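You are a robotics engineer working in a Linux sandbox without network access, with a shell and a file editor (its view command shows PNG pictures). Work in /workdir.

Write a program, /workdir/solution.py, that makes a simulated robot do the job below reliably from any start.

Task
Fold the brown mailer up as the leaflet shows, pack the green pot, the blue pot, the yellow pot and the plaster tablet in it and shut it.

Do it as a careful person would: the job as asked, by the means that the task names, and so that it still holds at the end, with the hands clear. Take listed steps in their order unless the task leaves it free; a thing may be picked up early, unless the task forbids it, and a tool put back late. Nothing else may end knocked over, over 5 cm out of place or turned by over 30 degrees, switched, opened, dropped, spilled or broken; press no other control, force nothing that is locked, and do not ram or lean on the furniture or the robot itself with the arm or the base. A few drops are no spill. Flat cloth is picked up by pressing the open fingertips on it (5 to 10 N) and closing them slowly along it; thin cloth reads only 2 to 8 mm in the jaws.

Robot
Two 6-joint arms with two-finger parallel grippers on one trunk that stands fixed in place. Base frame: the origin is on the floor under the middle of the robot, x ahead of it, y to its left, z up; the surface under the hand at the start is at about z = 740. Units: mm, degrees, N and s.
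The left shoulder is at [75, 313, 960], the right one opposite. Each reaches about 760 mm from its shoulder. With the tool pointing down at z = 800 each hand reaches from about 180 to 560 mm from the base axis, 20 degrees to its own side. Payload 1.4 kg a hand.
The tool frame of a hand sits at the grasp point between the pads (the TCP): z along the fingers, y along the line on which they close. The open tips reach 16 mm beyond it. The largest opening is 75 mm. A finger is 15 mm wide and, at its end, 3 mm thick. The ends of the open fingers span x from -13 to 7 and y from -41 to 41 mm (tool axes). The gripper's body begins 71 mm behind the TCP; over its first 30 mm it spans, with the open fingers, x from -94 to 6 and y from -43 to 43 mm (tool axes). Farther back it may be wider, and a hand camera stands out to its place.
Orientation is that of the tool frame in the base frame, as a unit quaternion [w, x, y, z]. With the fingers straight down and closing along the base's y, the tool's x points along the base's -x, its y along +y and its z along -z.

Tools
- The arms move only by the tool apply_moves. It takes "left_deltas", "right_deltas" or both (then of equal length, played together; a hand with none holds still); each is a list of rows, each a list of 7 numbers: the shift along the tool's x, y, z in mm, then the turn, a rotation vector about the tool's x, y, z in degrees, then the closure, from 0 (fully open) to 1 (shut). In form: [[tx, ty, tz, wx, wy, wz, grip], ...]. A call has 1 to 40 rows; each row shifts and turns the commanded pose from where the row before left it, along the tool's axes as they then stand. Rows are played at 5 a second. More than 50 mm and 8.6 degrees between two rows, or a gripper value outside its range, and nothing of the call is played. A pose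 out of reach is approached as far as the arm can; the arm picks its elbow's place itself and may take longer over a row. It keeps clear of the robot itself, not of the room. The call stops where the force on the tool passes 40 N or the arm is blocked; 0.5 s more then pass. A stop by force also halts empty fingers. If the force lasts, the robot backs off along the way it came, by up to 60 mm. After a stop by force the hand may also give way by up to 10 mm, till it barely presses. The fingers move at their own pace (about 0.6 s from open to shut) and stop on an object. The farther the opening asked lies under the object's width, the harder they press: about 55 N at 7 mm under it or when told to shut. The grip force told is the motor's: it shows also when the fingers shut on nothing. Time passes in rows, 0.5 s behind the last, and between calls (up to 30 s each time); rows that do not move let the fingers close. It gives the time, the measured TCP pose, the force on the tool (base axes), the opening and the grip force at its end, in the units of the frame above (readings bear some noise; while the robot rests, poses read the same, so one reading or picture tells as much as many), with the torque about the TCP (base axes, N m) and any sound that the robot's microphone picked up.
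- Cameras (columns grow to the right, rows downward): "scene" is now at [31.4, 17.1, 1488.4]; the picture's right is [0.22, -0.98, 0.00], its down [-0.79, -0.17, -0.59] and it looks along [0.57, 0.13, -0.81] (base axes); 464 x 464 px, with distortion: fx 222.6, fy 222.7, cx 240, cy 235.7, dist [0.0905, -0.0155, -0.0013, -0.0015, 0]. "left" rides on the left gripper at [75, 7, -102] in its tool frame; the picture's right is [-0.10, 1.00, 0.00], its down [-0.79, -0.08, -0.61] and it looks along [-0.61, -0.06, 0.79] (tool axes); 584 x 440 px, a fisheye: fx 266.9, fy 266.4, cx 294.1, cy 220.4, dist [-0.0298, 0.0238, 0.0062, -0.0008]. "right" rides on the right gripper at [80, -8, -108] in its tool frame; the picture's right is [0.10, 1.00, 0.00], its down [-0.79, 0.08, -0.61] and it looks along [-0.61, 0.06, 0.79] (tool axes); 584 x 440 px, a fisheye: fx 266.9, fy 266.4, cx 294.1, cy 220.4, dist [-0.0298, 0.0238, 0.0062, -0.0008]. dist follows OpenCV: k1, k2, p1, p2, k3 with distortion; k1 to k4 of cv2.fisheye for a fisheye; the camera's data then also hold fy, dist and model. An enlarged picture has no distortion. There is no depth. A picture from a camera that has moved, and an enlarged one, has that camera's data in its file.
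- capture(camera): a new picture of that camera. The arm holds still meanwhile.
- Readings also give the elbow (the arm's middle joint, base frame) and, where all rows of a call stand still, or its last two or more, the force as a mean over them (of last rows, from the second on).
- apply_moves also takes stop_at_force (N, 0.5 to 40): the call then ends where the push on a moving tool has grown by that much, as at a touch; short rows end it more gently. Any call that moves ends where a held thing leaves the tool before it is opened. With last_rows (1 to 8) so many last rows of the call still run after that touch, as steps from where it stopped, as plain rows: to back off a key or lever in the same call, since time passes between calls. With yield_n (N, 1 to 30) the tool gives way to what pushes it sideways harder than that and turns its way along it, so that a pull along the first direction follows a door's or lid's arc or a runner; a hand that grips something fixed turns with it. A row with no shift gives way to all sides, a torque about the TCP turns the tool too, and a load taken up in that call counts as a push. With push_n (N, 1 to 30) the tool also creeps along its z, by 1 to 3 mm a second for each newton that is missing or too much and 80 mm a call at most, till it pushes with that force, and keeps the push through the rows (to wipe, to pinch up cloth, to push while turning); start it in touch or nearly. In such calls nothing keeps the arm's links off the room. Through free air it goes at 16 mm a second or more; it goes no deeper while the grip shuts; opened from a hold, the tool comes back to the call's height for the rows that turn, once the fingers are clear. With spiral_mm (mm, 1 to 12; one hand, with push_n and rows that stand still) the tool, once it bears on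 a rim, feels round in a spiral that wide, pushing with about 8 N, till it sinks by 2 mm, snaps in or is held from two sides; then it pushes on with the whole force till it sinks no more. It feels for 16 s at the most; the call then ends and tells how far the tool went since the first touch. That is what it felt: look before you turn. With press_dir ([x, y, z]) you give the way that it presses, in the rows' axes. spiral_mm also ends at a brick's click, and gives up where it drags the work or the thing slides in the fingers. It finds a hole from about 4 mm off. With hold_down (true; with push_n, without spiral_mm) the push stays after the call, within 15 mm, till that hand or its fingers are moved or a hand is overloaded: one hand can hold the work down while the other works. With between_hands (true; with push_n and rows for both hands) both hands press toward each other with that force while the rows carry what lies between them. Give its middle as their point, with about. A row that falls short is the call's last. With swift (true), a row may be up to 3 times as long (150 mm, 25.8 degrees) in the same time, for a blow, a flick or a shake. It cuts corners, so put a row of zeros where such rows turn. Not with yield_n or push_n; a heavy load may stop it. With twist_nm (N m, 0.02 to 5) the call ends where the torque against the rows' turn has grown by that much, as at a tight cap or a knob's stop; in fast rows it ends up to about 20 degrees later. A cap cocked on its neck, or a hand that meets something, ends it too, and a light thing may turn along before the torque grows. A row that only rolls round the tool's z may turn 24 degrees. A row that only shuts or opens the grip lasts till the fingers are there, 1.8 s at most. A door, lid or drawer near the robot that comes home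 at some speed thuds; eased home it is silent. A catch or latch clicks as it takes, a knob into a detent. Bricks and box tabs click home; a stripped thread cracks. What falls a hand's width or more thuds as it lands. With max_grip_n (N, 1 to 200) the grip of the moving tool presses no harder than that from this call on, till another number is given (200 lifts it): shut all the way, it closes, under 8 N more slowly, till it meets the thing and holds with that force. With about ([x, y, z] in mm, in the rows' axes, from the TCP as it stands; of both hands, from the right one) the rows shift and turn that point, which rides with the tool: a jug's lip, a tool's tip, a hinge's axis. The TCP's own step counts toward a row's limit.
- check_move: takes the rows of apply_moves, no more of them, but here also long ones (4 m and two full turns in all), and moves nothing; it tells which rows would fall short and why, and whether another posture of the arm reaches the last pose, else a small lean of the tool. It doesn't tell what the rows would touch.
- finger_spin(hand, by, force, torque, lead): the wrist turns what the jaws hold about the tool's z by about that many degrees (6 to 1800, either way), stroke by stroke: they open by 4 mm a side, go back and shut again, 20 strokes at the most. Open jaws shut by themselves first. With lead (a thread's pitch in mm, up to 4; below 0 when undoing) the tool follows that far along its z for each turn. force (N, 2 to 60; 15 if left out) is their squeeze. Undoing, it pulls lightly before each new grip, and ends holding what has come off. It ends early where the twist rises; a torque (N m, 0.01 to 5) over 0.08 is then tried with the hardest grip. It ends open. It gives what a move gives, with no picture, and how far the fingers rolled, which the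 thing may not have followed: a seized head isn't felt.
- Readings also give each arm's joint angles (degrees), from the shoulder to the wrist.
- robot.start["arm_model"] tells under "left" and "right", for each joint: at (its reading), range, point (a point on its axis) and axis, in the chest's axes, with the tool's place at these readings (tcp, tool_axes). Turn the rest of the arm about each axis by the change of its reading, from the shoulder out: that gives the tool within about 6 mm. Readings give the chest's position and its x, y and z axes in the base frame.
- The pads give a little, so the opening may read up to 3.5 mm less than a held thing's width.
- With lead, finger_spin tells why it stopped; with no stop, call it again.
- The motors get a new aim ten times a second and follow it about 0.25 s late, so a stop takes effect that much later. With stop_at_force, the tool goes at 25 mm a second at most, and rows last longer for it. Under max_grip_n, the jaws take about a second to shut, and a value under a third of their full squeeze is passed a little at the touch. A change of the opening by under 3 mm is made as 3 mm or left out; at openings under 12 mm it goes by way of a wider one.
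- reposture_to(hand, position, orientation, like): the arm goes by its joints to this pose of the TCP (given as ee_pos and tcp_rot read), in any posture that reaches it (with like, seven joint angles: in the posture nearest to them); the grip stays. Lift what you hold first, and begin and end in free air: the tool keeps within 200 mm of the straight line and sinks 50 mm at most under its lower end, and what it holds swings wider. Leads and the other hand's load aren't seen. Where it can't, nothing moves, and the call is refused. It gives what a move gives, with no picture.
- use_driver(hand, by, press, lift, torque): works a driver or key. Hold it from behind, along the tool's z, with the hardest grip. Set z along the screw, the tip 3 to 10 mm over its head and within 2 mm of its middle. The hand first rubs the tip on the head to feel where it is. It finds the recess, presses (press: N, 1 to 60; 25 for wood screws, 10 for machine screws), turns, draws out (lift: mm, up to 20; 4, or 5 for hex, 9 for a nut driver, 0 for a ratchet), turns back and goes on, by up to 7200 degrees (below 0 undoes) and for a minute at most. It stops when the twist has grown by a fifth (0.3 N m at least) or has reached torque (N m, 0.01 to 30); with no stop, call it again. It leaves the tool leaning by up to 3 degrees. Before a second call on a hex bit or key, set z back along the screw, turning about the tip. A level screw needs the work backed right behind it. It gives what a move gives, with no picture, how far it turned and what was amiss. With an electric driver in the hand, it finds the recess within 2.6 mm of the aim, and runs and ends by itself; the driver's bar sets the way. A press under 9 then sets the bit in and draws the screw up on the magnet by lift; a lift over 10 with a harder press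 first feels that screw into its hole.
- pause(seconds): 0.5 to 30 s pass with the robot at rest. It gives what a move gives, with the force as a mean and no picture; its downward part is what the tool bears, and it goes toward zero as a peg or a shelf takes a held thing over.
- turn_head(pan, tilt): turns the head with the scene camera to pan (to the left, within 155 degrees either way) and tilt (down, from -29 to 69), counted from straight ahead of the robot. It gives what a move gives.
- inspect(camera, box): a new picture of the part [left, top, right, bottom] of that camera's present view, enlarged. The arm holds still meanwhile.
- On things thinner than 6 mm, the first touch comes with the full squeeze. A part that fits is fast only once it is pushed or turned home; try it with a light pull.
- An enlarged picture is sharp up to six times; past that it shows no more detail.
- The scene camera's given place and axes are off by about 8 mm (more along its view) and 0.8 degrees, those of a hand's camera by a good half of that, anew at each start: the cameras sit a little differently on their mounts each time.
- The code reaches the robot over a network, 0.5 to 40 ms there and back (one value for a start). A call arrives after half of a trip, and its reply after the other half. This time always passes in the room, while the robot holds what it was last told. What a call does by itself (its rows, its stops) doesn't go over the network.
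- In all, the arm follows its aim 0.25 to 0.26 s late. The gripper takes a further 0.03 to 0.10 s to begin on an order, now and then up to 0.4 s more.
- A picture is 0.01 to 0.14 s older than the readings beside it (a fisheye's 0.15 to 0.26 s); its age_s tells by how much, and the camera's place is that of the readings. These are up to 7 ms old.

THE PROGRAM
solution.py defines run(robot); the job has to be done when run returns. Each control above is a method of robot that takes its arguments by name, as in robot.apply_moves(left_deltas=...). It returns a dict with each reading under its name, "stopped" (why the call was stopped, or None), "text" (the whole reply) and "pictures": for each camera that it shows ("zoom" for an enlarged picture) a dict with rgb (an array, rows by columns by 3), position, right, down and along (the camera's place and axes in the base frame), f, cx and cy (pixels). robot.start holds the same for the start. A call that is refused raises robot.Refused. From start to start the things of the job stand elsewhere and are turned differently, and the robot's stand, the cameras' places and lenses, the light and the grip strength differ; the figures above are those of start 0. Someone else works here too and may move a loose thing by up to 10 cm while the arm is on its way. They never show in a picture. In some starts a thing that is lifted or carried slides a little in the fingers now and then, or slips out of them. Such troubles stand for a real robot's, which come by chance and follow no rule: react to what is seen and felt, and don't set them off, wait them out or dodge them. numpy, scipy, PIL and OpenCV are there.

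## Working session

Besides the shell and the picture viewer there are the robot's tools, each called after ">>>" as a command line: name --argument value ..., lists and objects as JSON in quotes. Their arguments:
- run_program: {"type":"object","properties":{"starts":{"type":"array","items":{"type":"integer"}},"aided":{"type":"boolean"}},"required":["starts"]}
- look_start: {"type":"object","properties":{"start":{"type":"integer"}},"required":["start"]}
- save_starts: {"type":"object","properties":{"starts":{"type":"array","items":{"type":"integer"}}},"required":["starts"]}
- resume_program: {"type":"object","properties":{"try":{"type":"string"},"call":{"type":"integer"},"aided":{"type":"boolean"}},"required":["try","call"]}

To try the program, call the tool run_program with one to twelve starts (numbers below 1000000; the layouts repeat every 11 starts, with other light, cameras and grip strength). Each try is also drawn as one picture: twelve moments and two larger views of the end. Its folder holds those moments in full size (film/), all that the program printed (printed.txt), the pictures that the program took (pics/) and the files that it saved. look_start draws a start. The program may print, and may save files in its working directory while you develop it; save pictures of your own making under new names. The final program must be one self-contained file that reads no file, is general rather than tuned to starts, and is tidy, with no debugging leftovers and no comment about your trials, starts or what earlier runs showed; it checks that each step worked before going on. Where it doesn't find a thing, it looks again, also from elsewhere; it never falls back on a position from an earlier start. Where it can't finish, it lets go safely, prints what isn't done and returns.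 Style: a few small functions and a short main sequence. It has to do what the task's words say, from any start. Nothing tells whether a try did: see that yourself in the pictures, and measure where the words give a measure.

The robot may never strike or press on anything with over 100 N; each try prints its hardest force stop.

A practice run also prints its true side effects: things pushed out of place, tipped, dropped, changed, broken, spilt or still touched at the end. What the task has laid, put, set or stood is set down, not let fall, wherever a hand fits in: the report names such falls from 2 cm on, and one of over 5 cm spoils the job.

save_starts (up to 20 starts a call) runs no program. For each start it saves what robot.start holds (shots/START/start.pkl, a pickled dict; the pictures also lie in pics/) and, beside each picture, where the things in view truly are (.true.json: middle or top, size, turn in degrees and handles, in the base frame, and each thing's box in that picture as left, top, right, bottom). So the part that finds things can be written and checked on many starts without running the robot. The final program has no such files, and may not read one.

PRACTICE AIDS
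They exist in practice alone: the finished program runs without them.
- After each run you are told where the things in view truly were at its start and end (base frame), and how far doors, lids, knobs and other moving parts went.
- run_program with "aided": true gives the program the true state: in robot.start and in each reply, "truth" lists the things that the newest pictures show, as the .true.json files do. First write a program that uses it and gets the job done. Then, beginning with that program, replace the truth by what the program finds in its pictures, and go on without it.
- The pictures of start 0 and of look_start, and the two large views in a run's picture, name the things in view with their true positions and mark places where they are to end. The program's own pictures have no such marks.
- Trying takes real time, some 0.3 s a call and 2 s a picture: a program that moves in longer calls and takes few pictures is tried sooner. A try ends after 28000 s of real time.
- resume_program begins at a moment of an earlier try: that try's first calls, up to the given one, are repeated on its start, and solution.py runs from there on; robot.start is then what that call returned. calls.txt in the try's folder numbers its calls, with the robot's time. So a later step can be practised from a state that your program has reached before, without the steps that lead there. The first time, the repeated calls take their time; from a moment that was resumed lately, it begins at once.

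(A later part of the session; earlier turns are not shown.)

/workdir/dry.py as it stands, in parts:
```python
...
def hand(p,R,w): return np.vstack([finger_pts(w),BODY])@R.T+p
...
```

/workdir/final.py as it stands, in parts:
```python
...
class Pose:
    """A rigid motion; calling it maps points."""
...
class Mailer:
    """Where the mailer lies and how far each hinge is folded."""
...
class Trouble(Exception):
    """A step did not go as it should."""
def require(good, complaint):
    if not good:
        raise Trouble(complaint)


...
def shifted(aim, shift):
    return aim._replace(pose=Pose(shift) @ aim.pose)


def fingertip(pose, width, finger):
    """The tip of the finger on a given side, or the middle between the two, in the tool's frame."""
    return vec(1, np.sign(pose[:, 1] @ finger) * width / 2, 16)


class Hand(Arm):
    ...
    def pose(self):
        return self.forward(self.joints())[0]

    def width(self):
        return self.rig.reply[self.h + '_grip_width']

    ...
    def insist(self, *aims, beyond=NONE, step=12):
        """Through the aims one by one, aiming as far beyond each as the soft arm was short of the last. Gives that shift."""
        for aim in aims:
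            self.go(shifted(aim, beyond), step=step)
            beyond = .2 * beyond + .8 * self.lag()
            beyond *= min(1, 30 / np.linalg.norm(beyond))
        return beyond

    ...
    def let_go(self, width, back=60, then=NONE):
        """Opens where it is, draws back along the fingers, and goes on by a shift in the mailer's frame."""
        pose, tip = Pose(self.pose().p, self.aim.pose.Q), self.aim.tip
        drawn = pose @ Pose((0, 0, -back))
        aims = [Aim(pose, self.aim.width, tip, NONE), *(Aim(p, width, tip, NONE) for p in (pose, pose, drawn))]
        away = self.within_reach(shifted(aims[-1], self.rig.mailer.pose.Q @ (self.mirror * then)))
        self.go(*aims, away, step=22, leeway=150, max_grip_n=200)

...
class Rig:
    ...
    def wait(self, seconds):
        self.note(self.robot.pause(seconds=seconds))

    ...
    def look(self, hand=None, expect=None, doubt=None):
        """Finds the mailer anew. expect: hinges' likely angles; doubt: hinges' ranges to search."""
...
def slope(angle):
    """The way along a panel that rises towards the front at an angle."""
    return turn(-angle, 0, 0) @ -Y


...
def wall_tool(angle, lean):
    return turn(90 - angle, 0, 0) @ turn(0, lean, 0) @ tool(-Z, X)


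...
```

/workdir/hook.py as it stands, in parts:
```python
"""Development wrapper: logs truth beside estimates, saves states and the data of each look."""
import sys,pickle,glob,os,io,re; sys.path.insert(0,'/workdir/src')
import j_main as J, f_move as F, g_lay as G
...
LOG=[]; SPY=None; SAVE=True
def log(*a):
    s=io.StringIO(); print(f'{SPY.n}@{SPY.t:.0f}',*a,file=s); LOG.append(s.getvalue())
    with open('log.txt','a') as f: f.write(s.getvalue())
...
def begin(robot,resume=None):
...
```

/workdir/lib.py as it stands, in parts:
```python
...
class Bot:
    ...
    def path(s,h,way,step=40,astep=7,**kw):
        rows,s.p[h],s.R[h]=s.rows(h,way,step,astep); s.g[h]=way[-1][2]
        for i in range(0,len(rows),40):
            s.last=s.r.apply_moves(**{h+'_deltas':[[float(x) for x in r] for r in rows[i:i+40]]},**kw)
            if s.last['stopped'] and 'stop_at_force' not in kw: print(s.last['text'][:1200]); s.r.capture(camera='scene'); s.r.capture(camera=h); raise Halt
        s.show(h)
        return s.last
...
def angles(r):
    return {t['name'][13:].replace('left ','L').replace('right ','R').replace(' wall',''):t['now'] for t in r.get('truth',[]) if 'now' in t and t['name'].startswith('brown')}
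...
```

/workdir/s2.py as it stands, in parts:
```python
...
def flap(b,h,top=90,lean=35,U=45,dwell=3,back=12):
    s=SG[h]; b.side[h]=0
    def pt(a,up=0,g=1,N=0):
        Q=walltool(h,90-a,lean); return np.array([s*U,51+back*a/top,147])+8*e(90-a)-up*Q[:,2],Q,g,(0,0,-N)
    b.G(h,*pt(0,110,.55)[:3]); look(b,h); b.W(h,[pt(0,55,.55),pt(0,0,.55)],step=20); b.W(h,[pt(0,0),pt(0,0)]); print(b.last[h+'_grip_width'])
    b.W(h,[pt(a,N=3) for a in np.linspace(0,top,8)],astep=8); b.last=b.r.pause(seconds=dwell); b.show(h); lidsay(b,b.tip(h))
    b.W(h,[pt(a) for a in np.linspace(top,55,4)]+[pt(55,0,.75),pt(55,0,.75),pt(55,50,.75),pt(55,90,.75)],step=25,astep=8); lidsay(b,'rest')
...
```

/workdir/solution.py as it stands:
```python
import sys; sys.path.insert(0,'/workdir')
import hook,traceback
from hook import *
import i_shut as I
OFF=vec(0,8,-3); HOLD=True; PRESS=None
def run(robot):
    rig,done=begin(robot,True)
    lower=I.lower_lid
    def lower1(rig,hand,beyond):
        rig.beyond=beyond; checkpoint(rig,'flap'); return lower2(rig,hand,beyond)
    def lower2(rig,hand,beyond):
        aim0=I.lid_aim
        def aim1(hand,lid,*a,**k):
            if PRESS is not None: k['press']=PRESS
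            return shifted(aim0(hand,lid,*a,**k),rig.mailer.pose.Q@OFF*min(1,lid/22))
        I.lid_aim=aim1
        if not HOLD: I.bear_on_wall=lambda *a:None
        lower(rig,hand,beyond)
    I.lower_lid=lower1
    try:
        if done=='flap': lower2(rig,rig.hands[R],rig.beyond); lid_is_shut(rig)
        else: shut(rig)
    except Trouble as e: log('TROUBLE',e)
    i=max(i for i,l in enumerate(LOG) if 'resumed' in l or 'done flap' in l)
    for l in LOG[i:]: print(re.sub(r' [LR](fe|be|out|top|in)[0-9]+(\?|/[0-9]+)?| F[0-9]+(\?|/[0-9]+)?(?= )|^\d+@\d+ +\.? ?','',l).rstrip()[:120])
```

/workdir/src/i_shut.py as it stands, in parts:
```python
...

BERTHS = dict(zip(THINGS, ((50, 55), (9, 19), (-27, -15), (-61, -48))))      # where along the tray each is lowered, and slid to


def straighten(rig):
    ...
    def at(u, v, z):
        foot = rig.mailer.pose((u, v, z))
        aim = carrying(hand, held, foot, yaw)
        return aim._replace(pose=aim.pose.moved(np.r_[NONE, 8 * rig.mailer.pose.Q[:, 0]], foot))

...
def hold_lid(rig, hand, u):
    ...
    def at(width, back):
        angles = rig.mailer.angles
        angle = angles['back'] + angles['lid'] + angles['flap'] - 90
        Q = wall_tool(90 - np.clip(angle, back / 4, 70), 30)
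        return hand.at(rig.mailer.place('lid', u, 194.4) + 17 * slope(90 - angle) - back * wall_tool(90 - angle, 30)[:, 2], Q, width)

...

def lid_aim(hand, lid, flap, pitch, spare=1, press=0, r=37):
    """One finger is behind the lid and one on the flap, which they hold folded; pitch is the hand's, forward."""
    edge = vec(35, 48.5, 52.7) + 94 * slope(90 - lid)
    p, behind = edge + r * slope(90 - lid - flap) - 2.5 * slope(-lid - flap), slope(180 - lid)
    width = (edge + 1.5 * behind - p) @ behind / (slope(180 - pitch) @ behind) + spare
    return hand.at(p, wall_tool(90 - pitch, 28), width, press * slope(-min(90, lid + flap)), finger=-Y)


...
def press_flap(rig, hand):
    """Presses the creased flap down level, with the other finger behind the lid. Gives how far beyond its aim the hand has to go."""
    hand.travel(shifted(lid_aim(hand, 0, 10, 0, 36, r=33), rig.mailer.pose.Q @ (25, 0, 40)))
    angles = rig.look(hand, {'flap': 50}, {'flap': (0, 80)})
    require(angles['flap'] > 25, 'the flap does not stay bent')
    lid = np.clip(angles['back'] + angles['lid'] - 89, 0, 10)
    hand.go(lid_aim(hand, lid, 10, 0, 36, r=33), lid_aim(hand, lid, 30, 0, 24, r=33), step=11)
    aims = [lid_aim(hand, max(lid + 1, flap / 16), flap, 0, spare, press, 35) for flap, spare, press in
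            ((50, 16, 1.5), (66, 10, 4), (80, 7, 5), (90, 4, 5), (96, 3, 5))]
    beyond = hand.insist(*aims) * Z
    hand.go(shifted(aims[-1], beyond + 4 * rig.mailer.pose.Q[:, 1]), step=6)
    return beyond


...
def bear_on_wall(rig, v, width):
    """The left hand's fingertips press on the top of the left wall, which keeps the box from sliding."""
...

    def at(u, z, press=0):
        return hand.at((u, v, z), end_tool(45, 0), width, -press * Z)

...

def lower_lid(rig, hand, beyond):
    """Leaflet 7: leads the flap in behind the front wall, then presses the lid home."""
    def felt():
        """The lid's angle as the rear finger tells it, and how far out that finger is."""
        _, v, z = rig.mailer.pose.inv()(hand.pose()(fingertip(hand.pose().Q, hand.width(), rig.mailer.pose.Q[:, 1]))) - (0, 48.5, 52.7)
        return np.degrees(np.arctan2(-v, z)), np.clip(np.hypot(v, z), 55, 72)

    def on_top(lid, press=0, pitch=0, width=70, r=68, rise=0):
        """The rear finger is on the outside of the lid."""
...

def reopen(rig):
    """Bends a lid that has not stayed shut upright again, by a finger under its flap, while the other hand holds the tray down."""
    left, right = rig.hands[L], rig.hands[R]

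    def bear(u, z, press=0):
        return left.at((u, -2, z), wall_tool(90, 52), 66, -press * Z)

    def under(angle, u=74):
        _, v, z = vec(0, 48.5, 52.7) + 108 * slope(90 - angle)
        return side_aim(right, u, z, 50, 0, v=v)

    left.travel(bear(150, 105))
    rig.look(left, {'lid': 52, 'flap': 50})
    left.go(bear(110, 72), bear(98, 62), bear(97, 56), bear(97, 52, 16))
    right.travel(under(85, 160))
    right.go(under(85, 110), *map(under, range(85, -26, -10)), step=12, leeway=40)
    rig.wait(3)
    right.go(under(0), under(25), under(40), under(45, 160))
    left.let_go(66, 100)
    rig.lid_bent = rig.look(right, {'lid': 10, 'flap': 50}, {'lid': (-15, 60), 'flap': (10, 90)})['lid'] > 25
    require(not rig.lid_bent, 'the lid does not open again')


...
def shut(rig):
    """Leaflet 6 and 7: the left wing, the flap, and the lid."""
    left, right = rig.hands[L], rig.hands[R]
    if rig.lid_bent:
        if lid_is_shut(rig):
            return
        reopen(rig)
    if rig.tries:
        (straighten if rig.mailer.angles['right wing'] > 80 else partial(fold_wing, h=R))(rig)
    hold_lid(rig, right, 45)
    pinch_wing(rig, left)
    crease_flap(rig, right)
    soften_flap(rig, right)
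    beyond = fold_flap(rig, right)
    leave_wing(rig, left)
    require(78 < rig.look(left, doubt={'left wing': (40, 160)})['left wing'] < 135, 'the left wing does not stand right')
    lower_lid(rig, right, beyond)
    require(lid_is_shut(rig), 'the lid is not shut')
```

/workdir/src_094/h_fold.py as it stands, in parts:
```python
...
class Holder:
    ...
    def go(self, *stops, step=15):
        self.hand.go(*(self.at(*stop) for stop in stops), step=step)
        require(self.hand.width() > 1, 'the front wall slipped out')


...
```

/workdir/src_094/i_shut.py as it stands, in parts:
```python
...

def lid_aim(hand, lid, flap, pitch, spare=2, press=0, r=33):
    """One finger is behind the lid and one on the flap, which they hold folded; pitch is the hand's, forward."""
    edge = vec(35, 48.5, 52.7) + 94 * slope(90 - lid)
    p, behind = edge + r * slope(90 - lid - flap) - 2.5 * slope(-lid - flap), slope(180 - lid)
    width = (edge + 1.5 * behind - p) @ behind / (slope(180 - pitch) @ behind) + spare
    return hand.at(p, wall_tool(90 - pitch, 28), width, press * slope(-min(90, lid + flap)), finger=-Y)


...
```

```bash
cd /workdir && python3 - <<'EOF'
s=open('src/i_shut.py').read()
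i=s.index("def lower_lid"); j=s.index("def reopen")
s=s[:i]+'''def lid_tilt(angles):
    return angles['back'] + angles['lid'] - 90


def lower_lid(rig, hand, beyond):
    """Leaflet 7: leads the flap in behind the front wall. The lid has to be seen to follow, or the hand sinks on the flap and jams it."""
    bear_on_wall(rig, -28, 26)
    seen, rig.lid_bent = lid_tilt(rig.look(hand)), True
    for lid, rise in zip((10, 16, 23, 31, 40, 49, 57, 64, 70, 71, 72, 73), (4, 6, 7, 8, 9, 9, 8, 7, 6, 2, 2, 2)):
        aim = lid_aim(hand, lid, 110 + lid / 7, np.interp(lid, (0, 22, 48, 69), (0, 14, 35, 47)), press=4)
        hand.go(shifted(aim, beyond), step=12)
        due = rig.mailer.pose.inv()(aim.pose(aim.tip)) - LID_HINGE
        seen = lid_tilt(rig.look(hand, {'lid': rig.mailer.angles['lid'] + rise, 'flap': 118}, {'lid': (lid - 24, lid + 12), 'flap': (105, 135)}))
        require(rig.mailer.pose.p[0] > rig.table.front + 28, 'the box slides')
        if lid >= 70 and seen > 66:
            return rig.hands[L].let_go(26, 100)
        deep = due @ slope(90 - lid) - (hand.tip() - LID_HINGE) @ slope(90 - seen)
        beyond = beyond + .8 * rig.mailer.pose.Q @ (np.clip(deep, -6, 8) * slope(90 - lid) + np.clip(lid - seen, -6, 11) * slope(-lid))
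    raise Trouble('the lid does not come down')


def press_lid(rig, hand):
    """Leaflet 7: the rear finger presses the lid home while the front one leaves the flap."""
    def on_top(lid, press=0, pitch=0, width=70, r=68, rise=0):
        p = LID_HINGE + (35, 0, rise) + r * slope(90 - lid) - 2 * slope(-lid)
        return hand.at(p, wall_tool(90 - pitch, 28), width, -press * Z, finger=Y)

    _, v, z = rig.mailer.pose.inv()(hand.pose()(fingertip(hand.pose().Q, hand.width(), rig.mailer.pose.Q[:, 1]))) - LID_HINGE
    felt, r = np.clip(np.degrees(np.arctan2(-v, z)), 69, 78), np.clip(np.hypot(v, z), 55, 72)
    hand.go(on_top(felt + 2, 4, 35, 39, (r + 68) / 2), on_top(felt + 5, 4, 20, 43), on_top(felt + 9, 4, 5, 50), step=10)
    hand.go(on_top(87, 5), on_top(92, 7), on_top(93, 10), step=6)
    rig.wait(5)
    hand.go(*(on_top(90, rise=rise) for rise in (0, 30, 100)))
    rig.mailer.angles.update({'lid': 91, 'flap': 90, 'left wing': 95, 'right wing': 95})


'''+s[j:]
s=s.replace("    lower_lid(rig, right, beyond)\n","    lower_lid(rig, right, beyond)\n    press_lid(rig, right)\n")
s=s.replace("# where along the tray each is lowered, and slid to\n","# where along the tray each is lowered, and slid to\nLID_HINGE = vec(0, 48.5, 52.7)\n")
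s=s.replace("edge = vec(35, 48.5, 52.7) + 94","edge = LID_HINGE + 35 * X + 94").replace("vec(0, 48.5, 52.7) + 108","LID_HINGE + 108")
s=s.replace("lid = np.clip(angles['back'] + angles['lid'] - 89, 0, 10)","lid = np.clip(lid_tilt(angles) + 1, 0, 10)").replace("angle = angles['back'] + angles['lid'] + angles['flap'] - 90","angle = lid_tilt(angles) + angles['flap']")
open('src/i_shut.py','w').write(s)
EOF
cat > main_lid.py <<'EOF'
import sys; sys.path.insert(0,'/workdir')
import hook,traceback
from hook import *
import i_shut as I
OFF=vec(0,8,-3)
def run(robot):
    rig,done=begin(robot,True)
    lower=I.lower_lid
    def lower1(rig,hand,beyond):
        log('done flap'); look=Rig.look
        def look2(rig,hand=None,*a):
            r=look(rig,hand,*a)
            if hand.h==R: rig.mailer=Mailer(rig.mailer.pose@Pose(OFF*np.clip(r['lid']/15,0,1)),r)
            return r
        Rig.look=look2
        try: lower(rig,hand,beyond)
        finally: Rig.look=look
    I.lower_lid=lower1
    I.lid_is_shut=lambda rig:True
    try: shut(rig)
    except Trouble as e: log('TROUBLE',e)
    i=max(i for i,l in enumerate(LOG) if 'resumed' in l or 'done flap' in l)
    for l in LOG[i+4:]: print(re.sub(r' [LR](fe|be|out|top|in)[0-9]+(\?|/[0-9]+)?| F[0-9]+(\?|/[0-9]+)?(?= )|^\d+@\d+ +\.? ?| Rwing\S+|lower_lid \d*|look look2 r','',l).rstrip()[:120])
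EOF
cp main_lid.py solution.py; sh dryall.sh "400 25 0 0 0"
```

```text
cmd 400.0 25.0 [0.0, 0.0, 0.0] calls 210 time 475
phys 400.0 25.0 [0.0, 0.0, 0.0] calls 210 time 444
```

>>> resume_program --try "093_start73" --call 425 --aided true

```text
start 73: the program ran to its end; ended at 799 s after 104 calls; force stops 0; side effects: none; picture: runs/101_start73/film.png
truly, at the start (base frame, mm): brown mailer middle [482.0, 59.0, 741.0], turned 135.0 degrees; green pot middle [510.0, 243.0, 754.0], turned 5.0 degrees; brown mailer inside top [479.0, 57.0, 743.0], turned 135.0 degrees; blue pot middle [625.0, 227.0, 754.0], turned -115.0 degrees; yellow pot middle [387.0, -287.0, 754.0], turned 50.0 degrees; plaster tablet middle [548.0, -275.0, 750.0], turned -179.0 degrees; tall blue weir middle [550.0, -500.0, 784.0], turned -90.0 degrees; low green weir middle [550.0, -460.0, 774.0], turned -90.0 degrees; middle yellow weir middle [550.0, -540.0, 779.0], turned -90.0 degrees; brown mailer right inner wall middle [349.0, 190.0, 741.0], turned to 0.0 degrees (shut 90.0, open 0.0); trap lid middle [438.0, -695.0, 753.0], turned -90.0 degrees; brown mailer right front ear middle [447.0, 196.0, 741.0], turned to -0.0 degrees (shut 90.0, open 0.0); brown mailer right wall top middle [369.0, 170.0, 741.0], turned to 0.0 degrees (shut 90.0, open 0.0); plate middle [730.0, 590.0, 831.0], turned 90.0 degrees; brown mailer right outer wall middle [390.0, 150.0, 741.0], turned to -0.0 degrees (shut 90.0, open 0.0)
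truly, at the end (base frame, mm): brown mailer middle [471.0, -15.0, 741.0], turned -69.0 degrees; green pot middle [494.0, -68.0, 757.0], turned -55.0 degrees; blue pot middle [477.0, -36.0, 757.0], turned -169.0 degrees; yellow pot middle [466.0, -1.0, 757.0], turned 153.0 degrees; plaster tablet middle [456.0, 32.0, 753.0], turned -159.0 degrees; brown mailer left wall top middle [435.0, 79.0, 792.0], turned to 94.5 degrees (shut 90.0, open 0.0); brown mailer left outer wall middle [434.0, 82.0, 767.0], turned to 89.5 degrees (shut 90.0, open 0.0); brown mailer lid middle [471.0, -15.0, 790.0], turned to 91.3 degrees (shut 90.0, open 0.0); brown mailer left front ear middle [408.0, 68.0, 766.0], turned to 89.4 degrees (shut 90.0, open 0.0); brown mailer left inner wall middle [436.0, 75.0, 767.0], turned to 84.7 degrees (shut 90.0, open 0.0); brown mailer left lid wing middle [439.0, 68.0, 772.0], turned to 99.7 degrees (shut 90.0, open 0.0); brown mailer right wall top middle [507.0, -108.0, 793.0], turned to 80.5 degrees (shut 90.0, open 0.0); brown mailer front wall middle [425.0, -33.0, 767.0], turned to 89.0 degrees (shut 90.0, open 0.0); brown mailer tuck flap middle [428.0, -32.0, 766.0], turned to 88.2 degrees (shut 90.0, open 0.0); brown mailer right front ear middle [480.0, -118.0, 766.0], turned to 89.4 degrees (shut 90.0, open 0.0); brown mailer right lid wing middle [504.0, -99.0, 772.0], turned to 93.5 degrees (shut 90.0, open 0.0)
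truly, parts that move: brown mailer right inner wall turns from 90 (shut) to 0 (open) degrees: 0 at the start, 0 to 98.6 on the way, 98.6 at the end; brown mailer right front ear turns from 90 (shut) to 0 (open) degrees: -0 at the start, -0 to 89.5 on the way, 89.4 at the end; brown mailer right wall top turns from 90 (shut) to 0 (open) degrees: 0 at the start, 0 to 80.9 on the way, 80.5 at the end; brown mailer right outer wall turns from 90 (shut) to 0 (open) degrees: -0 at the start, -0 to 89.5 on the way, 89.5 at the end; brown mailer right lid wing turns from 90 (shut) to 0 (open) degrees: 93.6 at the start, 93.5 to 93.6 on the way, 93.5 at the end; brown mailer left lid wing turns from 90 (shut) to 0 (open) degrees: 0.1 at the start, 0.1 to 167.1 on the way, 99.7 at the end; brown mailer tuck flap turns from 90 (shut) to 0 (open) degrees: -1 at the start, -1.4 to 126.8 on the way, 88.2 at the end; brown mailer left wall top turns from 90 (shut) to 0 (open) degrees: 79.9 at the start, 79.9 to 94.9 on the way, 94.5 at the end
bear_on_wall 183 l [ 98 -26  70] off [0 2 1] w26.5 F 3
bear_on_wall 184 l [ 97 -29  55] off [0 1 5] w26.5 F 16
 q0.89 [413 -39 -90] err [ 3.2 -0.8 -0.5] B92? lid4 flap105/111 Lwing95/100
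 r [ 35  -1 141] off [  3  -6 -10] w38.0 F 10 lid8 flap117
 q0.89 [412 -37 -90] err [ 2.   0.8 -0.5] B92? lid6 flap114 Lwing92/100
 r [ 35  -9 133] off [ 4 -2 -6] w37.7 F 9 lid11
 q0.84 [411 -37 -90] err [ 1.1  1.5 -0.5] B92? lid10 flap117 Lwing95/100
 r [ 35 -19 122] off [3 2 0] w37.7 F 9 lid16
 q0.80 [411 -36 -90] err [ 0.9  1.9 -0.5] B92? lid13 flap119 Lwing96/100
 r [ 35 -30 106] off [4 6 4] w37.7 F 6 lid23 flap125
 q0.81 [411 -36 -90] err [ 0.4  1.7 -0.5] B93? lid21 flap127 Lwing94/100
 r [ 35 -41  91] off [2 7 5] w38.2 F 7 lid36
 q0.83 [411 -35 -90] err [ 0.9  2.6 -0.5] B93? lid32/36 flap124 Lwing87/100
 l [ 93 -34  58] off [0 2 4] w26.3 F 15 lid40
 r [ 35 -47  74] off [ 3 -5 -5] w37.7 F 5 lid63 flap112 Lwing103
 r [ 35 -47  74] off [ 3 -5 -5] w37.7 F 5
 q0.76 [409 -36 -90] err [-2.5  2.4 -0.7] B93? lid59/64 flap115/112 Lwing87/104
 l [ 93 -32  58] off [0 1 3] w26.5 F 15 lid68 Lwing101
 r [ 35 -42  62] off [ 5 -4 -3] w37.4 F 10 flap110
 r [ 35 -42  62] off [ 5 -4 -3] w37.4 F 10
 q0.86 [417 -39 -93] err [-0.4 -0.1 -1. ] B92? lid52/69 flap106/110 Lwing87/102
 r [ 35 -40  47] off [-1  1  8] w36.7 F 18 lid72 flap117 Lwing109
 q0.70 [422 -34 -89] err [-1.6  2.9 -0.8] B90? lid68/72 flap124/117 Lwing86/109
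 r [ 35 -33  39] off [ 0 10 18] w39.0 F 20 lid70
 q0.76 [439 -28 -80] err [-1.3  0.9 -0.7] B90? lid65/70 flap124/117 Lwing88/109
 r [ 35 -30  32] off [-3 15 25] w39.0 F 19 Lwing114
 q0.67 [459 -14 -70] err [-0.7 -0.4 -0.9] B88? lid87/69 flap122/117 Lwing88/114
 l [161 -21 132] off [ 0 -2 -4] w26.5 F 3 B88
press_lid 216 r [ 35 -18  69] off [-2 14  2] w50.2 F 6 B92 lid80 flap98
press_lid 217 r [ 35 -20  51] off [-2 15  8] w70.2 F 16 lid91 flap88
press_lid 219 r [ 35 -20 155] off [ 0 -2 -8] w70.2 F 4 Lwing100
```

```bash
cd /workdir && python3 - <<'EOF'
s=open('src/i_shut.py').read()
i=s.index("def lower_lid"); j=s.index("def press_lid")
s=s[:i]+'''def lower_lid(rig, hand, beyond):
    """Leaflet 7: leads the flap in behind the front wall. Where the lid is seen to lag, the hand keeps ahead, or it sinks on the flap."""
    def at(lid):
        return lid_aim(hand, lid, 110 + lid / 7, np.interp(lid, (0, 22, 48, 69), (0, 14, 35, 47)), press=4, r=38 - lid / 14)

    bear_on_wall(rig, -28, 26)
    rig.look(hand)
    rig.lid_bent, ahead = True, NONE
    for lid, rise in zip((10, 16, 23, 31, 40, 49, 57, 64, 69), (4, 6, 7, 8, 9, 0, 0, 0, 29)):
        beyond = hand.insist(shifted(at(lid), ahead), beyond=beyond) * (1, 0, 1)
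        if rise:
            seen = lid_tilt(rig.look(hand, {'lid': rig.mailer.angles['lid'] + rise, 'flap': 118}, {'lid': (lid - 24, lid + 12), 'flap': (105, 135)}))
            require(rig.mailer.pose.p[0] > rig.table.front + 28, 'the box slides')
            way = rig.mailer.pose.Q @ slope(-seen)
            ahead = ahead + .6 * np.clip((hand.pose().p - at(seen).pose.p - ahead) @ way, -ahead @ way, 8) * way
    rig.hands[L].let_go(26, 100)


'''+s[j:]
s=s.replace("def lid_aim(hand, lid, flap, pitch, spare=1, press=0, r=37):","def lid_aim(hand, lid, flap, pitch, spare=1, press=0, r=33):").replace(", r=33)",")").replace("press=0):\n    \"\"\"One finger","press=0, r=33):\n    \"\"\"One finger")
s=s.replace("zip((10, 16, 23, 31, 40, 49, 57, 64, 69), (4, 6, 7, 8, 9, 0, 0, 0, 29))","zip((10, 16, 23, 31, 40, 49, 57, 64, 69), (4, 6, 7, 8, 9, 0, 0, 0, 29))")
open('src/i_shut.py','w').write(s)
s=open('main_lid.py').read()
s=s.replace("""            r=look(rig,hand,*a)
            if hand.h==R: rig.mailer=Mailer(rig.mailer.pose@Pose(OFF*np.clip(r['lid']/15,0,1)),r)
""","""            rig.mailer=Mailer(rig.mailer.pose@Pose(-D[0]),rig.mailer.angles)
            r=look(rig,hand,*a); D[0]=OFF*np.clip(r['lid']/15,0,1)*(hand.h==R)
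            rig.mailer=Mailer(rig.mailer.pose@Pose(D[0]),r)
""").replace("OFF=vec(0,8,-3)","OFF=vec(0,8,-3); D=[NONE]")
open('main_lid.py','w').write(s)
EOF
grep -n "lid_aim" src/i_shut.py; cp main_lid.py solution.py
```

```text
123:def lid_aim(hand, lid, flap, pitch, spare=1, press=0, r=33):
140:    hand.travel(shifted(lid_aim(hand, 0, 10, 0, 36), rig.mailer.pose.Q @ (25, 0, 40)))
144:    hand.go(lid_aim(hand, lid, 10, 0, 36), lid_aim(hand, lid, 30, 0, 24), step=11)
145:    aims = [lid_aim(hand, max(lid + 1, flap / 16), flap, 0, spare, press, 35) for flap, spare, press in
194:        return lid_aim(hand, lid, 110 + lid / 7, np.interp(lid, (0, 22, 48, 69), (0, 14, 35, 47)), press=4, r=38 - lid / 14)
```

>>> resume_program --try "093_start73" --call 425 --aided true

```text
start 73: the program ran to its end; ended at 787 s after 90 calls; force stops 0; side effects: none; picture: runs/102_start73/film.png
truly, at the start (base frame, mm): brown mailer middle [482.0, 59.0, 741.0], turned 135.0 degrees; green pot middle [510.0, 243.0, 754.0], turned 5.0 degrees; brown mailer inside top [479.0, 57.0, 743.0], turned 135.0 degrees; blue pot middle [625.0, 227.0, 754.0], turned -115.0 degrees; yellow pot middle [387.0, -287.0, 754.0], turned 50.0 degrees; plaster tablet middle [548.0, -275.0, 750.0], turned -179.0 degrees; tall blue weir middle [550.0, -500.0, 784.0], turned -90.0 degrees; low green weir middle [550.0, -460.0, 774.0], turned -90.0 degrees; middle yellow weir middle [550.0, -540.0, 779.0], turned -90.0 degrees; brown mailer right inner wall middle [349.0, 190.0, 741.0], turned to 0.0 degrees (shut 90.0, open 0.0); trap lid middle [438.0, -695.0, 753.0], turned -90.0 degrees; brown mailer right front ear middle [447.0, 196.0, 741.0], turned to -0.0 degrees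 (shut 90.0, open 0.0); brown mailer right wall top middle [369.0, 170.0, 741.0], turned to 0.0 degrees (shut 90.0, open 0.0); plate middle [730.0, 590.0, 831.0], turned 90.0 degrees; brown mailer right outer wall middle [390.0, 150.0, 741.0], turned to -0.0 degrees (shut 90.0, open 0.0)
truly, at the end (base frame, mm): brown mailer middle [422.0, -39.0, 741.0], turned -91.0 degrees; green pot middle [424.0, -96.0, 757.0], turned -78.0 degrees; brown mailer inside top [426.0, -39.0, 743.0], turned -91.0 degrees; blue pot middle [420.0, -61.0, 757.0], turned 169.0 degrees; yellow pot middle [424.0, -25.0, 757.0], turned 130.0 degrees; plaster tablet middle [426.0, 10.0, 753.0], turned 178.0 degrees; brown mailer left wall top middle [424.0, 62.0, 792.0], turned to 94.6 degrees (shut 90.0, open 0.0); brown mailer right wall top middle [420.0, -139.0, 793.0], turned to 80.6 degrees (shut 90.0, open 0.0); brown mailer lid middle [422.0, -39.0, 790.0], turned to 91.4 degrees (shut 90.0, open 0.0); brown mailer left outer wall middle [424.0, 65.0, 767.0], turned to 89.5 degrees (shut 90.0, open 0.0); brown mailer left inner wall middle [424.0, 58.0, 767.0], turned to 84.6 degrees (shut 90.0, open 0.0); brown mailer left lid wing middle [424.0, 50.0, 772.0], turned to 99.5 degrees (shut 90.0, open 0.0); brown mailer front wall middle [372.0, -38.0, 767.0], turned to 89.1 degrees (shut 90.0, open 0.0); brown mailer tuck flap middle [375.0, -38.0, 766.0], turned to 88.1 degrees (shut 90.0, open 0.0); brown mailer right lid wing middle [421.0, -129.0, 772.0], turned to 93.5 degrees (shut 90.0, open 0.0); brown mailer right front ear middle [391.0, -138.0, 766.0], turned to 89.5 degrees (shut 90.0, open 0.0)
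truly, parts that move: brown mailer right inner wall turns from 90 (shut) to 0 (open) degrees: 0 at the start, 0 to 98.5 on the way, 98.5 at the end; brown mailer right front ear turns from 90 (shut) to 0 (open) degrees: -0 at the start, -0 to 89.7 on the way, 89.5 at the end; brown mailer right wall top turns from 90 (shut) to 0 (open) degrees: 0 at the start, 0 to 80.9 on the way, 80.6 at the end; brown mailer right outer wall turns from 90 (shut) to 0 (open) degrees: -0 at the start, -0 to 89.5 on the way, 89.5 at the end; brown mailer right lid wing turns from 90 (shut) to 0 (open) degrees: 93.6 at the start, 93.5 to 93.6 on the way, 93.5 at the end; brown mailer left lid wing turns from 90 (shut) to 0 (open) degrees: 0.1 at the start, 0.1 to 167 on the way, 99.5 at the end; brown mailer tuck flap turns from 90 (shut) to 0 (open) degrees: -1 at the start, -1.2 to 127 on the way, 88.1 at the end; brown mailer left wall top turns from 90 (shut) to 0 (open) degrees: 79.9 at the start, 79.9 to 95.1 on the way, 94.6 at the end
bear_on_wall 183 l [ 98 -27  70] off [ 0  0 -1] w25.5 F 5
bear_on_wall 184 l [ 97 -28  55] off [1 0 4] w25.5 F 17
 q0.89 [413 -38 -91] err [ 2.9 -1.4 -0.8] B93? lid3 flap105/110 Lwing100
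 r [ 35  -1 140] off [ 3 -6 -9] w37.7 F 5 lid9 flap116
 q0.92 [412 -38 -91] err [ 1.5 -0.5 -0.8] B92? lid7 flap114 Lwing97
 r [ 35  -7 132] off [ 3 -3 -4] w37.7 F 6 lid11
 q0.85 [410 -37 -90] err [ 0.4  1.1 -0.7] B92? lid9 flap116 Lwing98
 r [ 35 -17 119] off [2 3 1] w37.7 F 7 lid15 flap122
 q0.85 [411 -36 -91] err [ 0.6  1.6 -0.8] B93? lid13 flap123 Lwing100
 r [ 35 -32 104] off [3 8 4] w37.7 F 6 lid25 flap124
 q0.80 [410 -36 -91] err [-0.3  1.8 -0.8] B93? lid22 flap126 Lwing96/100
 r [ 35 -44  88] off [2 8 6] w35.4 F 6 lid40
 q0.74 [409 -36 -91] err [-1.3  2.3 -0.7] B94? lid35/41 flap122 Lwing96/100
 l [ 93 -31  58] off [-2  1  3] w25.5 F 16 lid57 flap113 Lwing103
 r [ 35 -49  75] off [ 4 -4 -5] w35.1 F 5 lid65 flap104 Lwing110
 r [ 35 -49  75] off [ 4 -4 -5] w35.1 F 5
 r [ 35 -42  71] off [  5 -11  -9] w35.1 F 8 lid70 Lwing120
 r [ 35 -36  67] off [  4 -12  -7] w34.8 F 11 flap112 Lwing122
 r [ 35 -34  59] off [ 3 -6 -3] w34.6 F 12 lid72 flap119 Lwing124
 q0.77 [414 -35 -89] err [-1.6  1.2 -0.7] B91? lid68/72 flap124/119 Lwing96/124
 l [162 -33 132] off [-1 -2 -5] w25.5 F 3
press_lid 217 r [ 35 -18  69] off [0 8 0] w50.4 F 4 lid80 flap98
press_lid 218 r [ 35 -20  51] off [0 9 6] w69.4 F 17 lid91 flap88
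press_lid 220 r [ 35 -19 155] off [ 4 -1 -4] w69.4 F 5 Lwing100
```

```bash
cd /workdir && python3 - <<'EOF'
s=open('src/i_shut.py').read()
old=s[s.index("    rig.lid_bent, ahead = True, NONE"):s.index("    rig.hands[L].let_go(26, 100)")]
new='''    rig.lid_bent, ahead = True, NONE
    for lid in (10, 16, 23, 31, 40):
        beyond = hand.insist(shifted(at(lid), ahead), beyond=beyond) * (1, 0, 1)
        seen = lid_tilt(rig.look(hand, {'lid': rig.mailer.angles['lid'] + 7, 'flap': 118}, {'lid': (lid - 24, lid + 12), 'flap': (105, 135)}))
        require(rig.mailer.pose.p[0] > rig.table.front + 28, 'the box slides')
        way = rig.mailer.pose.Q @ slope(-seen)
        ahead = ahead + .6 * np.clip((hand.pose().p - at(seen).pose.p - ahead) @ way, -ahead @ way, 8) * way
    for lid in (49, 57, 64, 69):
        beyond = hand.insist(shifted(at(lid), ahead), beyond=vec(max(0, beyond[0]), 0, beyond[2]))
    rig.look(hand, {'lid': 69}, {'lid': (45, 80), 'flap': (105, 135)})
'''
open('src/i_shut.py','w').write(s.replace(old,new))
EOF
sed -n 172,226p src/i_shut.py; cp main_lid.py solution.py; grep OFF= main_lid.py
```

```text
def bear_on_wall(rig, v, width):
    """The left hand's fingertips press on the top of the left wall, which keeps the box from sliding."""
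    hand = rig.hands[L]

    def at(u, z, press=0):
        return hand.at((u, v, z), end_tool(45, 0), width, -press * Z)

    hand.travel(at(150, 105))
    rig.look(hand)
    beyond = hand.insist(at(115, 78), at(98, 69), step=20) * (1, 1, 0)
    hand.go(*(shifted(at(97, *stop), beyond) for stop in ((63,), (57,), (55, 14))), step=10)


def lid_tilt(angles):
    return angles['back'] + angles['lid'] - 90


def lower_lid(rig, hand, beyond):
    """Leaflet 7: leads the flap in behind the front wall. Where the lid is seen to lag, the hand keeps ahead, or it sinks on the flap."""
    def at(lid):
        return lid_aim(hand, lid, 110 + lid / 7, np.interp(lid, (0, 22, 48, 69), (0, 14, 35, 47)), press=4, r=38 - lid / 14)

    bear_on_wall(rig, -28, 26)
    rig.look(hand)
    rig.lid_bent, ahead = True, NONE
    for lid in (10, 16, 23, 31, 40):
        beyond = hand.insist(shifted(at(lid), ahead), beyond=beyond) * (1, 0, 1)
        seen = lid_tilt(rig.look(hand, {'lid': rig.mailer.angles['lid'] + 7, 'flap': 118}, {'lid': (lid - 24, lid + 12), 'flap': (105, 135)}))
        require(rig.mailer.pose.p[0] > rig.table.front + 28, 'the box slides')
        way = rig.mailer.pose.Q @ slope(-seen)
        ahead = ahead + .6 * np.clip((hand.pose().p - at(seen).pose.p - ahead) @ way, -ahead @ way, 8) * way
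    for lid in (49, 57, 64, 69):
        beyond = hand.insist(shifted(at(lid), ahead), beyond=vec(max(0, beyond[0]), 0, beyond[2]))
    rig.look(hand, {'lid': 69}, {'lid': (45, 80), 'flap': (105, 135)})
    rig.hands[L].let_go(26, 100)


def press_lid(rig, hand):
    """Leaflet 7: the rear finger presses the lid home while the front one leaves the flap."""
    def on_top(lid, press=0, pitch=0, width=70, r=68, rise=0):
        p = LID_HINGE + (35, 0, rise) + r * slope(90 - lid) - 2 * slope(-lid)
        return hand.at(p, wall_tool(90 - pitch, 28), width, -press * Z, finger=Y)

    _, v, z = rig.mailer.pose.inv()(hand.pose()(fingertip(hand.pose().Q, hand.width(), rig.mailer.pose.Q[:, 1]))) - LID_HINGE
    felt, r = np.clip(np.degrees(np.arctan2(-v, z)), 69, 78), np.clip(np.hypot(v, z), 55, 72)
    hand.go(on_top(felt + 2, 4, 35, 39, (r + 68) / 2), on_top(felt + 5, 4, 20, 43), on_top(felt + 9, 4, 5, 50), step=10)
    hand.go(on_top(87, 5), on_top(92, 7), on_top(93, 10), step=6)
    rig.wait(5)
    hand.go(*(on_top(90, rise=rise) for rise in (0, 30, 100)))
    rig.mailer.angles.update({'lid': 91, 'flap': 90, 'left wing': 95, 'right wing': 95})


def reopen(rig):
OFF=vec(0,8,-3); D=[NONE]
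```

>>> resume_program --try "093_start73" --call 425 --aided true

```text
start 73: the program ran to its end; ended at 790 s after 96 calls; force stops 0; side effects: none; picture: runs/103_start73/film.png
truly, at the start (base frame, mm): brown mailer middle [482.0, 59.0, 741.0], turned 135.0 degrees; green pot middle [510.0, 243.0, 754.0], turned 5.0 degrees; brown mailer inside top [479.0, 57.0, 743.0], turned 135.0 degrees; blue pot middle [625.0, 227.0, 754.0], turned -115.0 degrees; yellow pot middle [387.0, -287.0, 754.0], turned 50.0 degrees; plaster tablet middle [548.0, -275.0, 750.0], turned -179.0 degrees; tall blue weir middle [550.0, -500.0, 784.0], turned -90.0 degrees; low green weir middle [550.0, -460.0, 774.0], turned -90.0 degrees; middle yellow weir middle [550.0, -540.0, 779.0], turned -90.0 degrees; brown mailer right inner wall middle [349.0, 190.0, 741.0], turned to 0.0 degrees (shut 90.0, open 0.0); trap lid middle [438.0, -695.0, 753.0], turned -90.0 degrees; brown mailer right front ear middle [447.0, 196.0, 741.0], turned to -0.0 degrees (shut 90.0, open 0.0); brown mailer right wall top middle [369.0, 170.0, 741.0], turned to 0.0 degrees (shut 90.0, open 0.0); plate middle [730.0, 590.0, 831.0], turned 90.0 degrees; brown mailer right outer wall middle [390.0, 150.0, 741.0], turned to -0.0 degrees (shut 90.0, open 0.0)
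truly, at the end (base frame, mm): brown mailer middle [425.0, -49.0, 741.0], turned -97.0 degrees; green pot middle [421.0, -107.0, 757.0], turned -84.0 degrees; brown mailer inside top [429.0, -50.0, 743.0], turned -97.0 degrees; blue pot middle [420.0, -71.0, 757.0], turned 164.0 degrees; yellow pot middle [427.0, -36.0, 757.0], turned 125.0 degrees; plaster tablet middle [433.0, -2.0, 753.0], turned 173.0 degrees; brown mailer left wall top middle [437.0, 50.0, 793.0], turned to 85.4 degrees (shut 90.0, open 0.0); brown mailer lid middle [425.0, -50.0, 790.0], turned to 91.5 degrees (shut 90.0, open 0.0); brown mailer right wall top middle [413.0, -149.0, 793.0], turned to 80.6 degrees (shut 90.0, open 0.0); brown mailer left outer wall middle [437.0, 53.0, 767.0], turned to 89.5 degrees (shut 90.0, open 0.0); brown mailer left inner wall middle [436.0, 46.0, 768.0], turned to 93.8 degrees (shut 90.0, open 0.0); brown mailer left lid wing middle [436.0, 41.0, 772.0], turned to 92.9 degrees (shut 90.0, open 0.0); brown mailer front wall middle [376.0, -44.0, 767.0], turned to 89.2 degrees (shut 90.0, open 0.0); brown mailer tuck flap middle [379.0, -44.0, 766.0], turned to 88.0 degrees (shut 90.0, open 0.0); brown mailer right lid wing middle [415.0, -140.0, 772.0], turned to 93.5 degrees (shut 90.0, open 0.0); brown mailer right front ear middle [385.0, -146.0, 766.0], turned to 89.4 degrees (shut 90.0, open 0.0)
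truly, parts that move: brown mailer right inner wall turns from 90 (shut) to 0 (open) degrees: 0 at the start, 0 to 98.5 on the way, 98.5 at the end; brown mailer right front ear turns from 90 (shut) to 0 (open) degrees: -0 at the start, -0 to 89.5 on the way, 89.4 at the end; brown mailer right wall top turns from 90 (shut) to 0 (open) degrees: 0 at the start, 0 to 80.9 on the way, 80.6 at the end; brown mailer right outer wall turns from 90 (shut) to 0 (open) degrees: -0 at the start, -0 to 89.5 on the way, 89.5 at the end; brown mailer right lid wing turns from 90 (shut) to 0 (open) degrees: 93.6 at the start, 93.5 to 93.6 on the way, 93.5 at the end; brown mailer left lid wing turns from 90 (shut) to 0 (open) degrees: 0.1 at the start, 0.1 to 161.6 on the way, 92.9 at the end; brown mailer tuck flap turns from 90 (shut) to 0 (open) degrees: -1 at the start, -1 to 126.6 on the way, 88 at the end; brown mailer left wall top turns from 90 (shut) to 0 (open) degrees: 79.9 at the start, 79.9 to 85.4 on the way, 85.4 at the end
bear_on_wall 183 l [ 98 -25  71] off [-1 -1  0] w26.5 F 6
bear_on_wall 184 l [ 98 -26  55] off [-1 -1  5] w26.5 F 14
 q0.93 [413 -45 -92] err [ 2.8 -1.3 -0.2] B92 lid5 flap105/112 Lwing93
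 r [ 35  -1 140] off [  2  -6 -10] w38.2 F 6 lid8 flap118
 q0.94 [412 -44 -92] err [ 1.5  0.3 -0.2] B92? lid6 flap116 Lwing93
 r [ 35  -6 132] off [ 3 -4 -6] w38.2 F 7 lid11
 q0.92 [411 -44 -92] err [ 1.2  0.5 -0.2] B92? lid9 flap118 Lwing91
 r [ 35 -17 121] off [3 2 0] w38.2 F 6 lid15
 q0.87 [411 -43 -92] err [ 0.9  0.9 -0.2] B93? lid13 flap121 Lwing93
 r [ 35 -32 105] off [2 6 4] w38.2 F 7 lid25 flap122
 q0.81 [411 -43 -92] err [ 0.3  1.2 -0.2] B93? lid22/25 flap124 Lwing93
 r [ 35 -43  89] off [2 6 4] w35.9 F 5 lid41
 q0.80 [410 -42 -92] err [-0.4  2.1 -0.2] B93? lid35/41 flap122 Lwing92
 l [ 94 -30  57] off [0 1 5] w26.8 F 17 lid61 flap116 Lwing96
 r [ 35 -43  75] off [ 3 -6 -7] w35.6 F 5 lid64 flap112
 r [ 35 -43  75] off [ 3 -6 -7] w35.6 F 5
 r [ 35 -41  73] off [  4  -9 -10] w35.6 F 5 lid69 Lwing102
 l [ 94 -30  57] off [1 2 3] w26.5 F 15 Lwing93
 r [ 35 -39  67] off [ 6 -7 -7] w35.4 F 11
 r [ 35 -39  67] off [ 6 -7 -7] w35.4 F 11
 r [ 35 -39  58] off [ 4 -4  0] w34.6 F 12 flap116
 q0.75 [416 -45 -95] err [-2.   2.4 -0.9] B92? lid67/71 flap122/116 Lwing92
 l [166 -43 130] off [-2 -2 -4] w26.5 F 2
press_lid 219 r [ 35 -18  69] off [ 0  5 -2] w49.9 F 5 lid82 flap96
press_lid 220 r [ 35 -20  51] off [0 7 6] w69.9 F 17 lid91 flap88
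press_lid 222 r [ 35 -19 155] off [ 3  0 -4] w69.9 F 3
```

```bash
cd /workdir && sed -i 's/^OFF=vec(0,8,-3)/OFF=vec(0,-7,3)/' main_lid.py && cp main_lid.py solution.py
```

```text
(no output)
```

>>> resume_program --try "093_start73" --call 425 --aided true

```text
start 73: the program ran to its end; ended at 782 s after 85 calls; force stops 0; side effects: none; picture: runs/104_start73/film.png
truly, at the start (base frame, mm): brown mailer middle [482.0, 59.0, 741.0], turned 135.0 degrees; green pot middle [510.0, 243.0, 754.0], turned 5.0 degrees; brown mailer inside top [479.0, 57.0, 743.0], turned 135.0 degrees; blue pot middle [625.0, 227.0, 754.0], turned -115.0 degrees; yellow pot middle [387.0, -287.0, 754.0], turned 50.0 degrees; plaster tablet middle [548.0, -275.0, 750.0], turned -179.0 degrees; tall blue weir middle [550.0, -500.0, 784.0], turned -90.0 degrees; low green weir middle [550.0, -460.0, 774.0], turned -90.0 degrees; middle yellow weir middle [550.0, -540.0, 779.0], turned -90.0 degrees; brown mailer right inner wall middle [349.0, 190.0, 741.0], turned to 0.0 degrees (shut 90.0, open 0.0); trap lid middle [438.0, -695.0, 753.0], turned -90.0 degrees; brown mailer right front ear middle [447.0, 196.0, 741.0], turned to -0.0 degrees (shut 90.0, open 0.0); brown mailer right wall top middle [369.0, 170.0, 741.0], turned to 0.0 degrees (shut 90.0, open 0.0); plate middle [730.0, 590.0, 831.0], turned 90.0 degrees; brown mailer right outer wall middle [390.0, 150.0, 741.0], turned to -0.0 degrees (shut 90.0, open 0.0)
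truly, at the end (base frame, mm): brown mailer middle [422.0, -42.0, 741.0], turned -91.0 degrees; green pot middle [425.0, -99.0, 757.0], turned -78.0 degrees; brown mailer inside top [426.0, -42.0, 743.0], turned -91.0 degrees; blue pot middle [421.0, -63.0, 757.0], turned 169.0 degrees; yellow pot middle [424.0, -28.0, 757.0], turned 130.0 degrees; plaster tablet middle [427.0, 6.0, 753.0], turned 178.0 degrees; brown mailer left wall top middle [423.0, 58.0, 793.0], turned to 80.1 degrees (shut 90.0, open 0.0); brown mailer left outer wall middle [423.0, 62.0, 767.0], turned to 89.5 degrees (shut 90.0, open 0.0); brown mailer left inner wall middle [423.0, 55.0, 769.0], turned to 99.0 degrees (shut 90.0, open 0.0); brown mailer left lid wing middle [424.0, 47.0, 772.0], turned to 99.5 degrees (shut 90.0, open 0.0); brown mailer lid middle [422.0, -42.0, 790.0], turned to 91.3 degrees (shut 90.0, open 0.0); brown mailer right wall top middle [421.0, -142.0, 793.0], turned to 80.8 degrees (shut 90.0, open 0.0); brown mailer front wall middle [373.0, -41.0, 767.0], turned to 89.0 degrees (shut 90.0, open 0.0); brown mailer tuck flap middle [376.0, -41.0, 766.0], turned to 88.2 degrees (shut 90.0, open 0.0); brown mailer right front ear middle [392.0, -142.0, 766.0], turned to 89.4 degrees (shut 90.0, open 0.0); brown mailer right lid wing middle [421.0, -133.0, 772.0], turned to 93.5 degrees (shut 90.0, open 0.0)
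truly, parts that move: brown mailer right inner wall turns from 90 (shut) to 0 (open) degrees: 0 at the start, 0 to 98.3 on the way, 98.3 at the end; brown mailer right front ear turns from 90 (shut) to 0 (open) degrees: -0 at the start, -0 to 89.5 on the way, 89.4 at the end; brown mailer right wall top turns from 90 (shut) to 0 (open) degrees: 0 at the start, 0 to 80.9 on the way, 80.8 at the end; brown mailer right outer wall turns from 90 (shut) to 0 (open) degrees: -0 at the start, -0 to 89.5 on the way, 89.5 at the end; brown mailer right lid wing turns from 90 (shut) to 0 (open) degrees: 93.6 at the start, 93.5 to 93.6 on the way, 93.5 at the end; brown mailer left lid wing turns from 90 (shut) to 0 (open) degrees: 0.1 at the start, 0.1 to 166.7 on the way, 99.5 at the end; brown mailer tuck flap turns from 90 (shut) to 0 (open) degrees: -1 at the start, -1 to 127.4 on the way, 88.2 at the end; brown mailer left wall top turns from 90 (shut) to 0 (open) degrees: 79.9 at the start, 79.9 to 80.1 on the way, 80.1 at the end
bear_on_wall 183 l [ 98 -26  70] off [-2  3  1] w26.3 F 2
bear_on_wall 184 l [ 98 -30  55] off [0 1 5] w26.3 F 16
 q0.91 [414 -39 -92] err [ 2.7 -1.  -0.7] B93? lid3 flap105/110 Lwing96/100
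 r [ 35  -1 139] off [  3  -5 -10] w38.0 F 10 lid9 flap114
 q0.91 [413 -38 -92] err [ 1.9  0.1 -0.8] B93? lid7 flap111/114 Lwing97
 r [ 35  -5 132] off [ 4 -1 -6] w38.0 F 9 lid12
 q0.89 [412 -37 -91] err [ 1.   0.7 -0.7] B93? lid10 flap113 Lwing98
 r [ 35 -14 121] off [ 3  3 -2] w38.0 F 8 lid18
 q0.90 [412 -38 -92] err [ 0.4  0.5 -0.8] B93? lid15/18 flap115 Lwing96/100
 r [ 35 -25 109] off [3 7 0] w38.2 F 8 lid27
 q0.82 [411 -37 -92] err [-0.4  1.1 -0.7] B93? lid25 flap113 Lwing82/100
 r [ 35 -35  95] off [ 4  4 -1] w35.9 F 9 lid43 flap106
 q0.82 [408 -37 -92] err [-2.   1.9 -1. ] B94? lid39/44 flap108 Lwing87/100
 r [ 35 -33  83] off [ 5 -4 -6] w35.6 F 5 lid54 flap102
 r [ 35 -32  75] off [  6  -9 -10] w35.9 F 10 lid62 flap98
 r [ 35 -28  70] off [ 5 -6 -6] w35.9 F 9 flap104
 r [ 35 -30  60] off [ 5 -6 -7] w35.4 F 10 lid69 Lwing104
 q0.80 [413 -37 -90] err [-1.5  0.9 -0.3] B93? lid65/69 flap111/104 Lwing87/104
 l [167 -17 125] off [ 0  0 -1] w26.3 F 2
press_lid 219 r [ 35 -18  69] off [ 3  4 -3] w50.7 F 7 lid79 flap99
press_lid 220 r [ 35 -20  51] off [ 2  6 -1] w69.7 F 13 lid91 flap88
press_lid 222 r [ 35 -20 155] off [ 4  1 -1] w69.7 F 3 Lwing100
```

```bash
cd /workdir && python3 - <<'EOF'
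s=open('src/i_shut.py').read()
old=s[s.index("def lower_lid"):s.index("    for lid in (49, 57, 64, 69):")]
new='''def lower_lid(rig, hand, beyond):
    """Leaflet 7: leads the flap in behind the front wall. The hand's way is mended by how the lid and the flap are seen to follow."""
    def at(lid):
        return lid_aim(hand, lid, 110 + lid / 5, np.interp(lid, (0, 22, 48, 69), (0, 14, 35, 47)), press=4, r=38 - lid / 14)

    bear_on_wall(rig, -28, 26)
    rig.look(hand)
    rig.lid_bent, mend = True, NONE
    for lid in (10, 16, 23, 31, 40):
        beyond = hand.insist(shifted(at(lid), mend), beyond=beyond) * (1, 0, 1)
        angles = rig.look(hand, {'lid': rig.mailer.angles['lid'] + 7, 'flap': 118}, {'lid': (lid - 24, lid + 12), 'flap': (105, 135)})
        require(rig.mailer.pose.p[0] > rig.table.front + 28, 'the box slides')
        tilt = lid_tilt(angles)
        on, out = rig.mailer.pose.Q @ slope(-tilt), rig.mailer.pose.Q @ slope(90 - tilt)
        ahead = np.clip((hand.pose().p - at(tilt).pose.p - mend) @ on, -mend @ on, 8)
        mend = mend + .6 * ahead * on + np.clip((angles['flap'] - 117) / 4, -2.5, 2.5) * out
'''
s=s.replace(old,new).replace("shifted(at(lid), ahead), beyond=vec(","shifted(at(lid), mend), beyond=vec(")
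open('src/i_shut.py','w').write(s)
EOF
```

```text
(no output)
```

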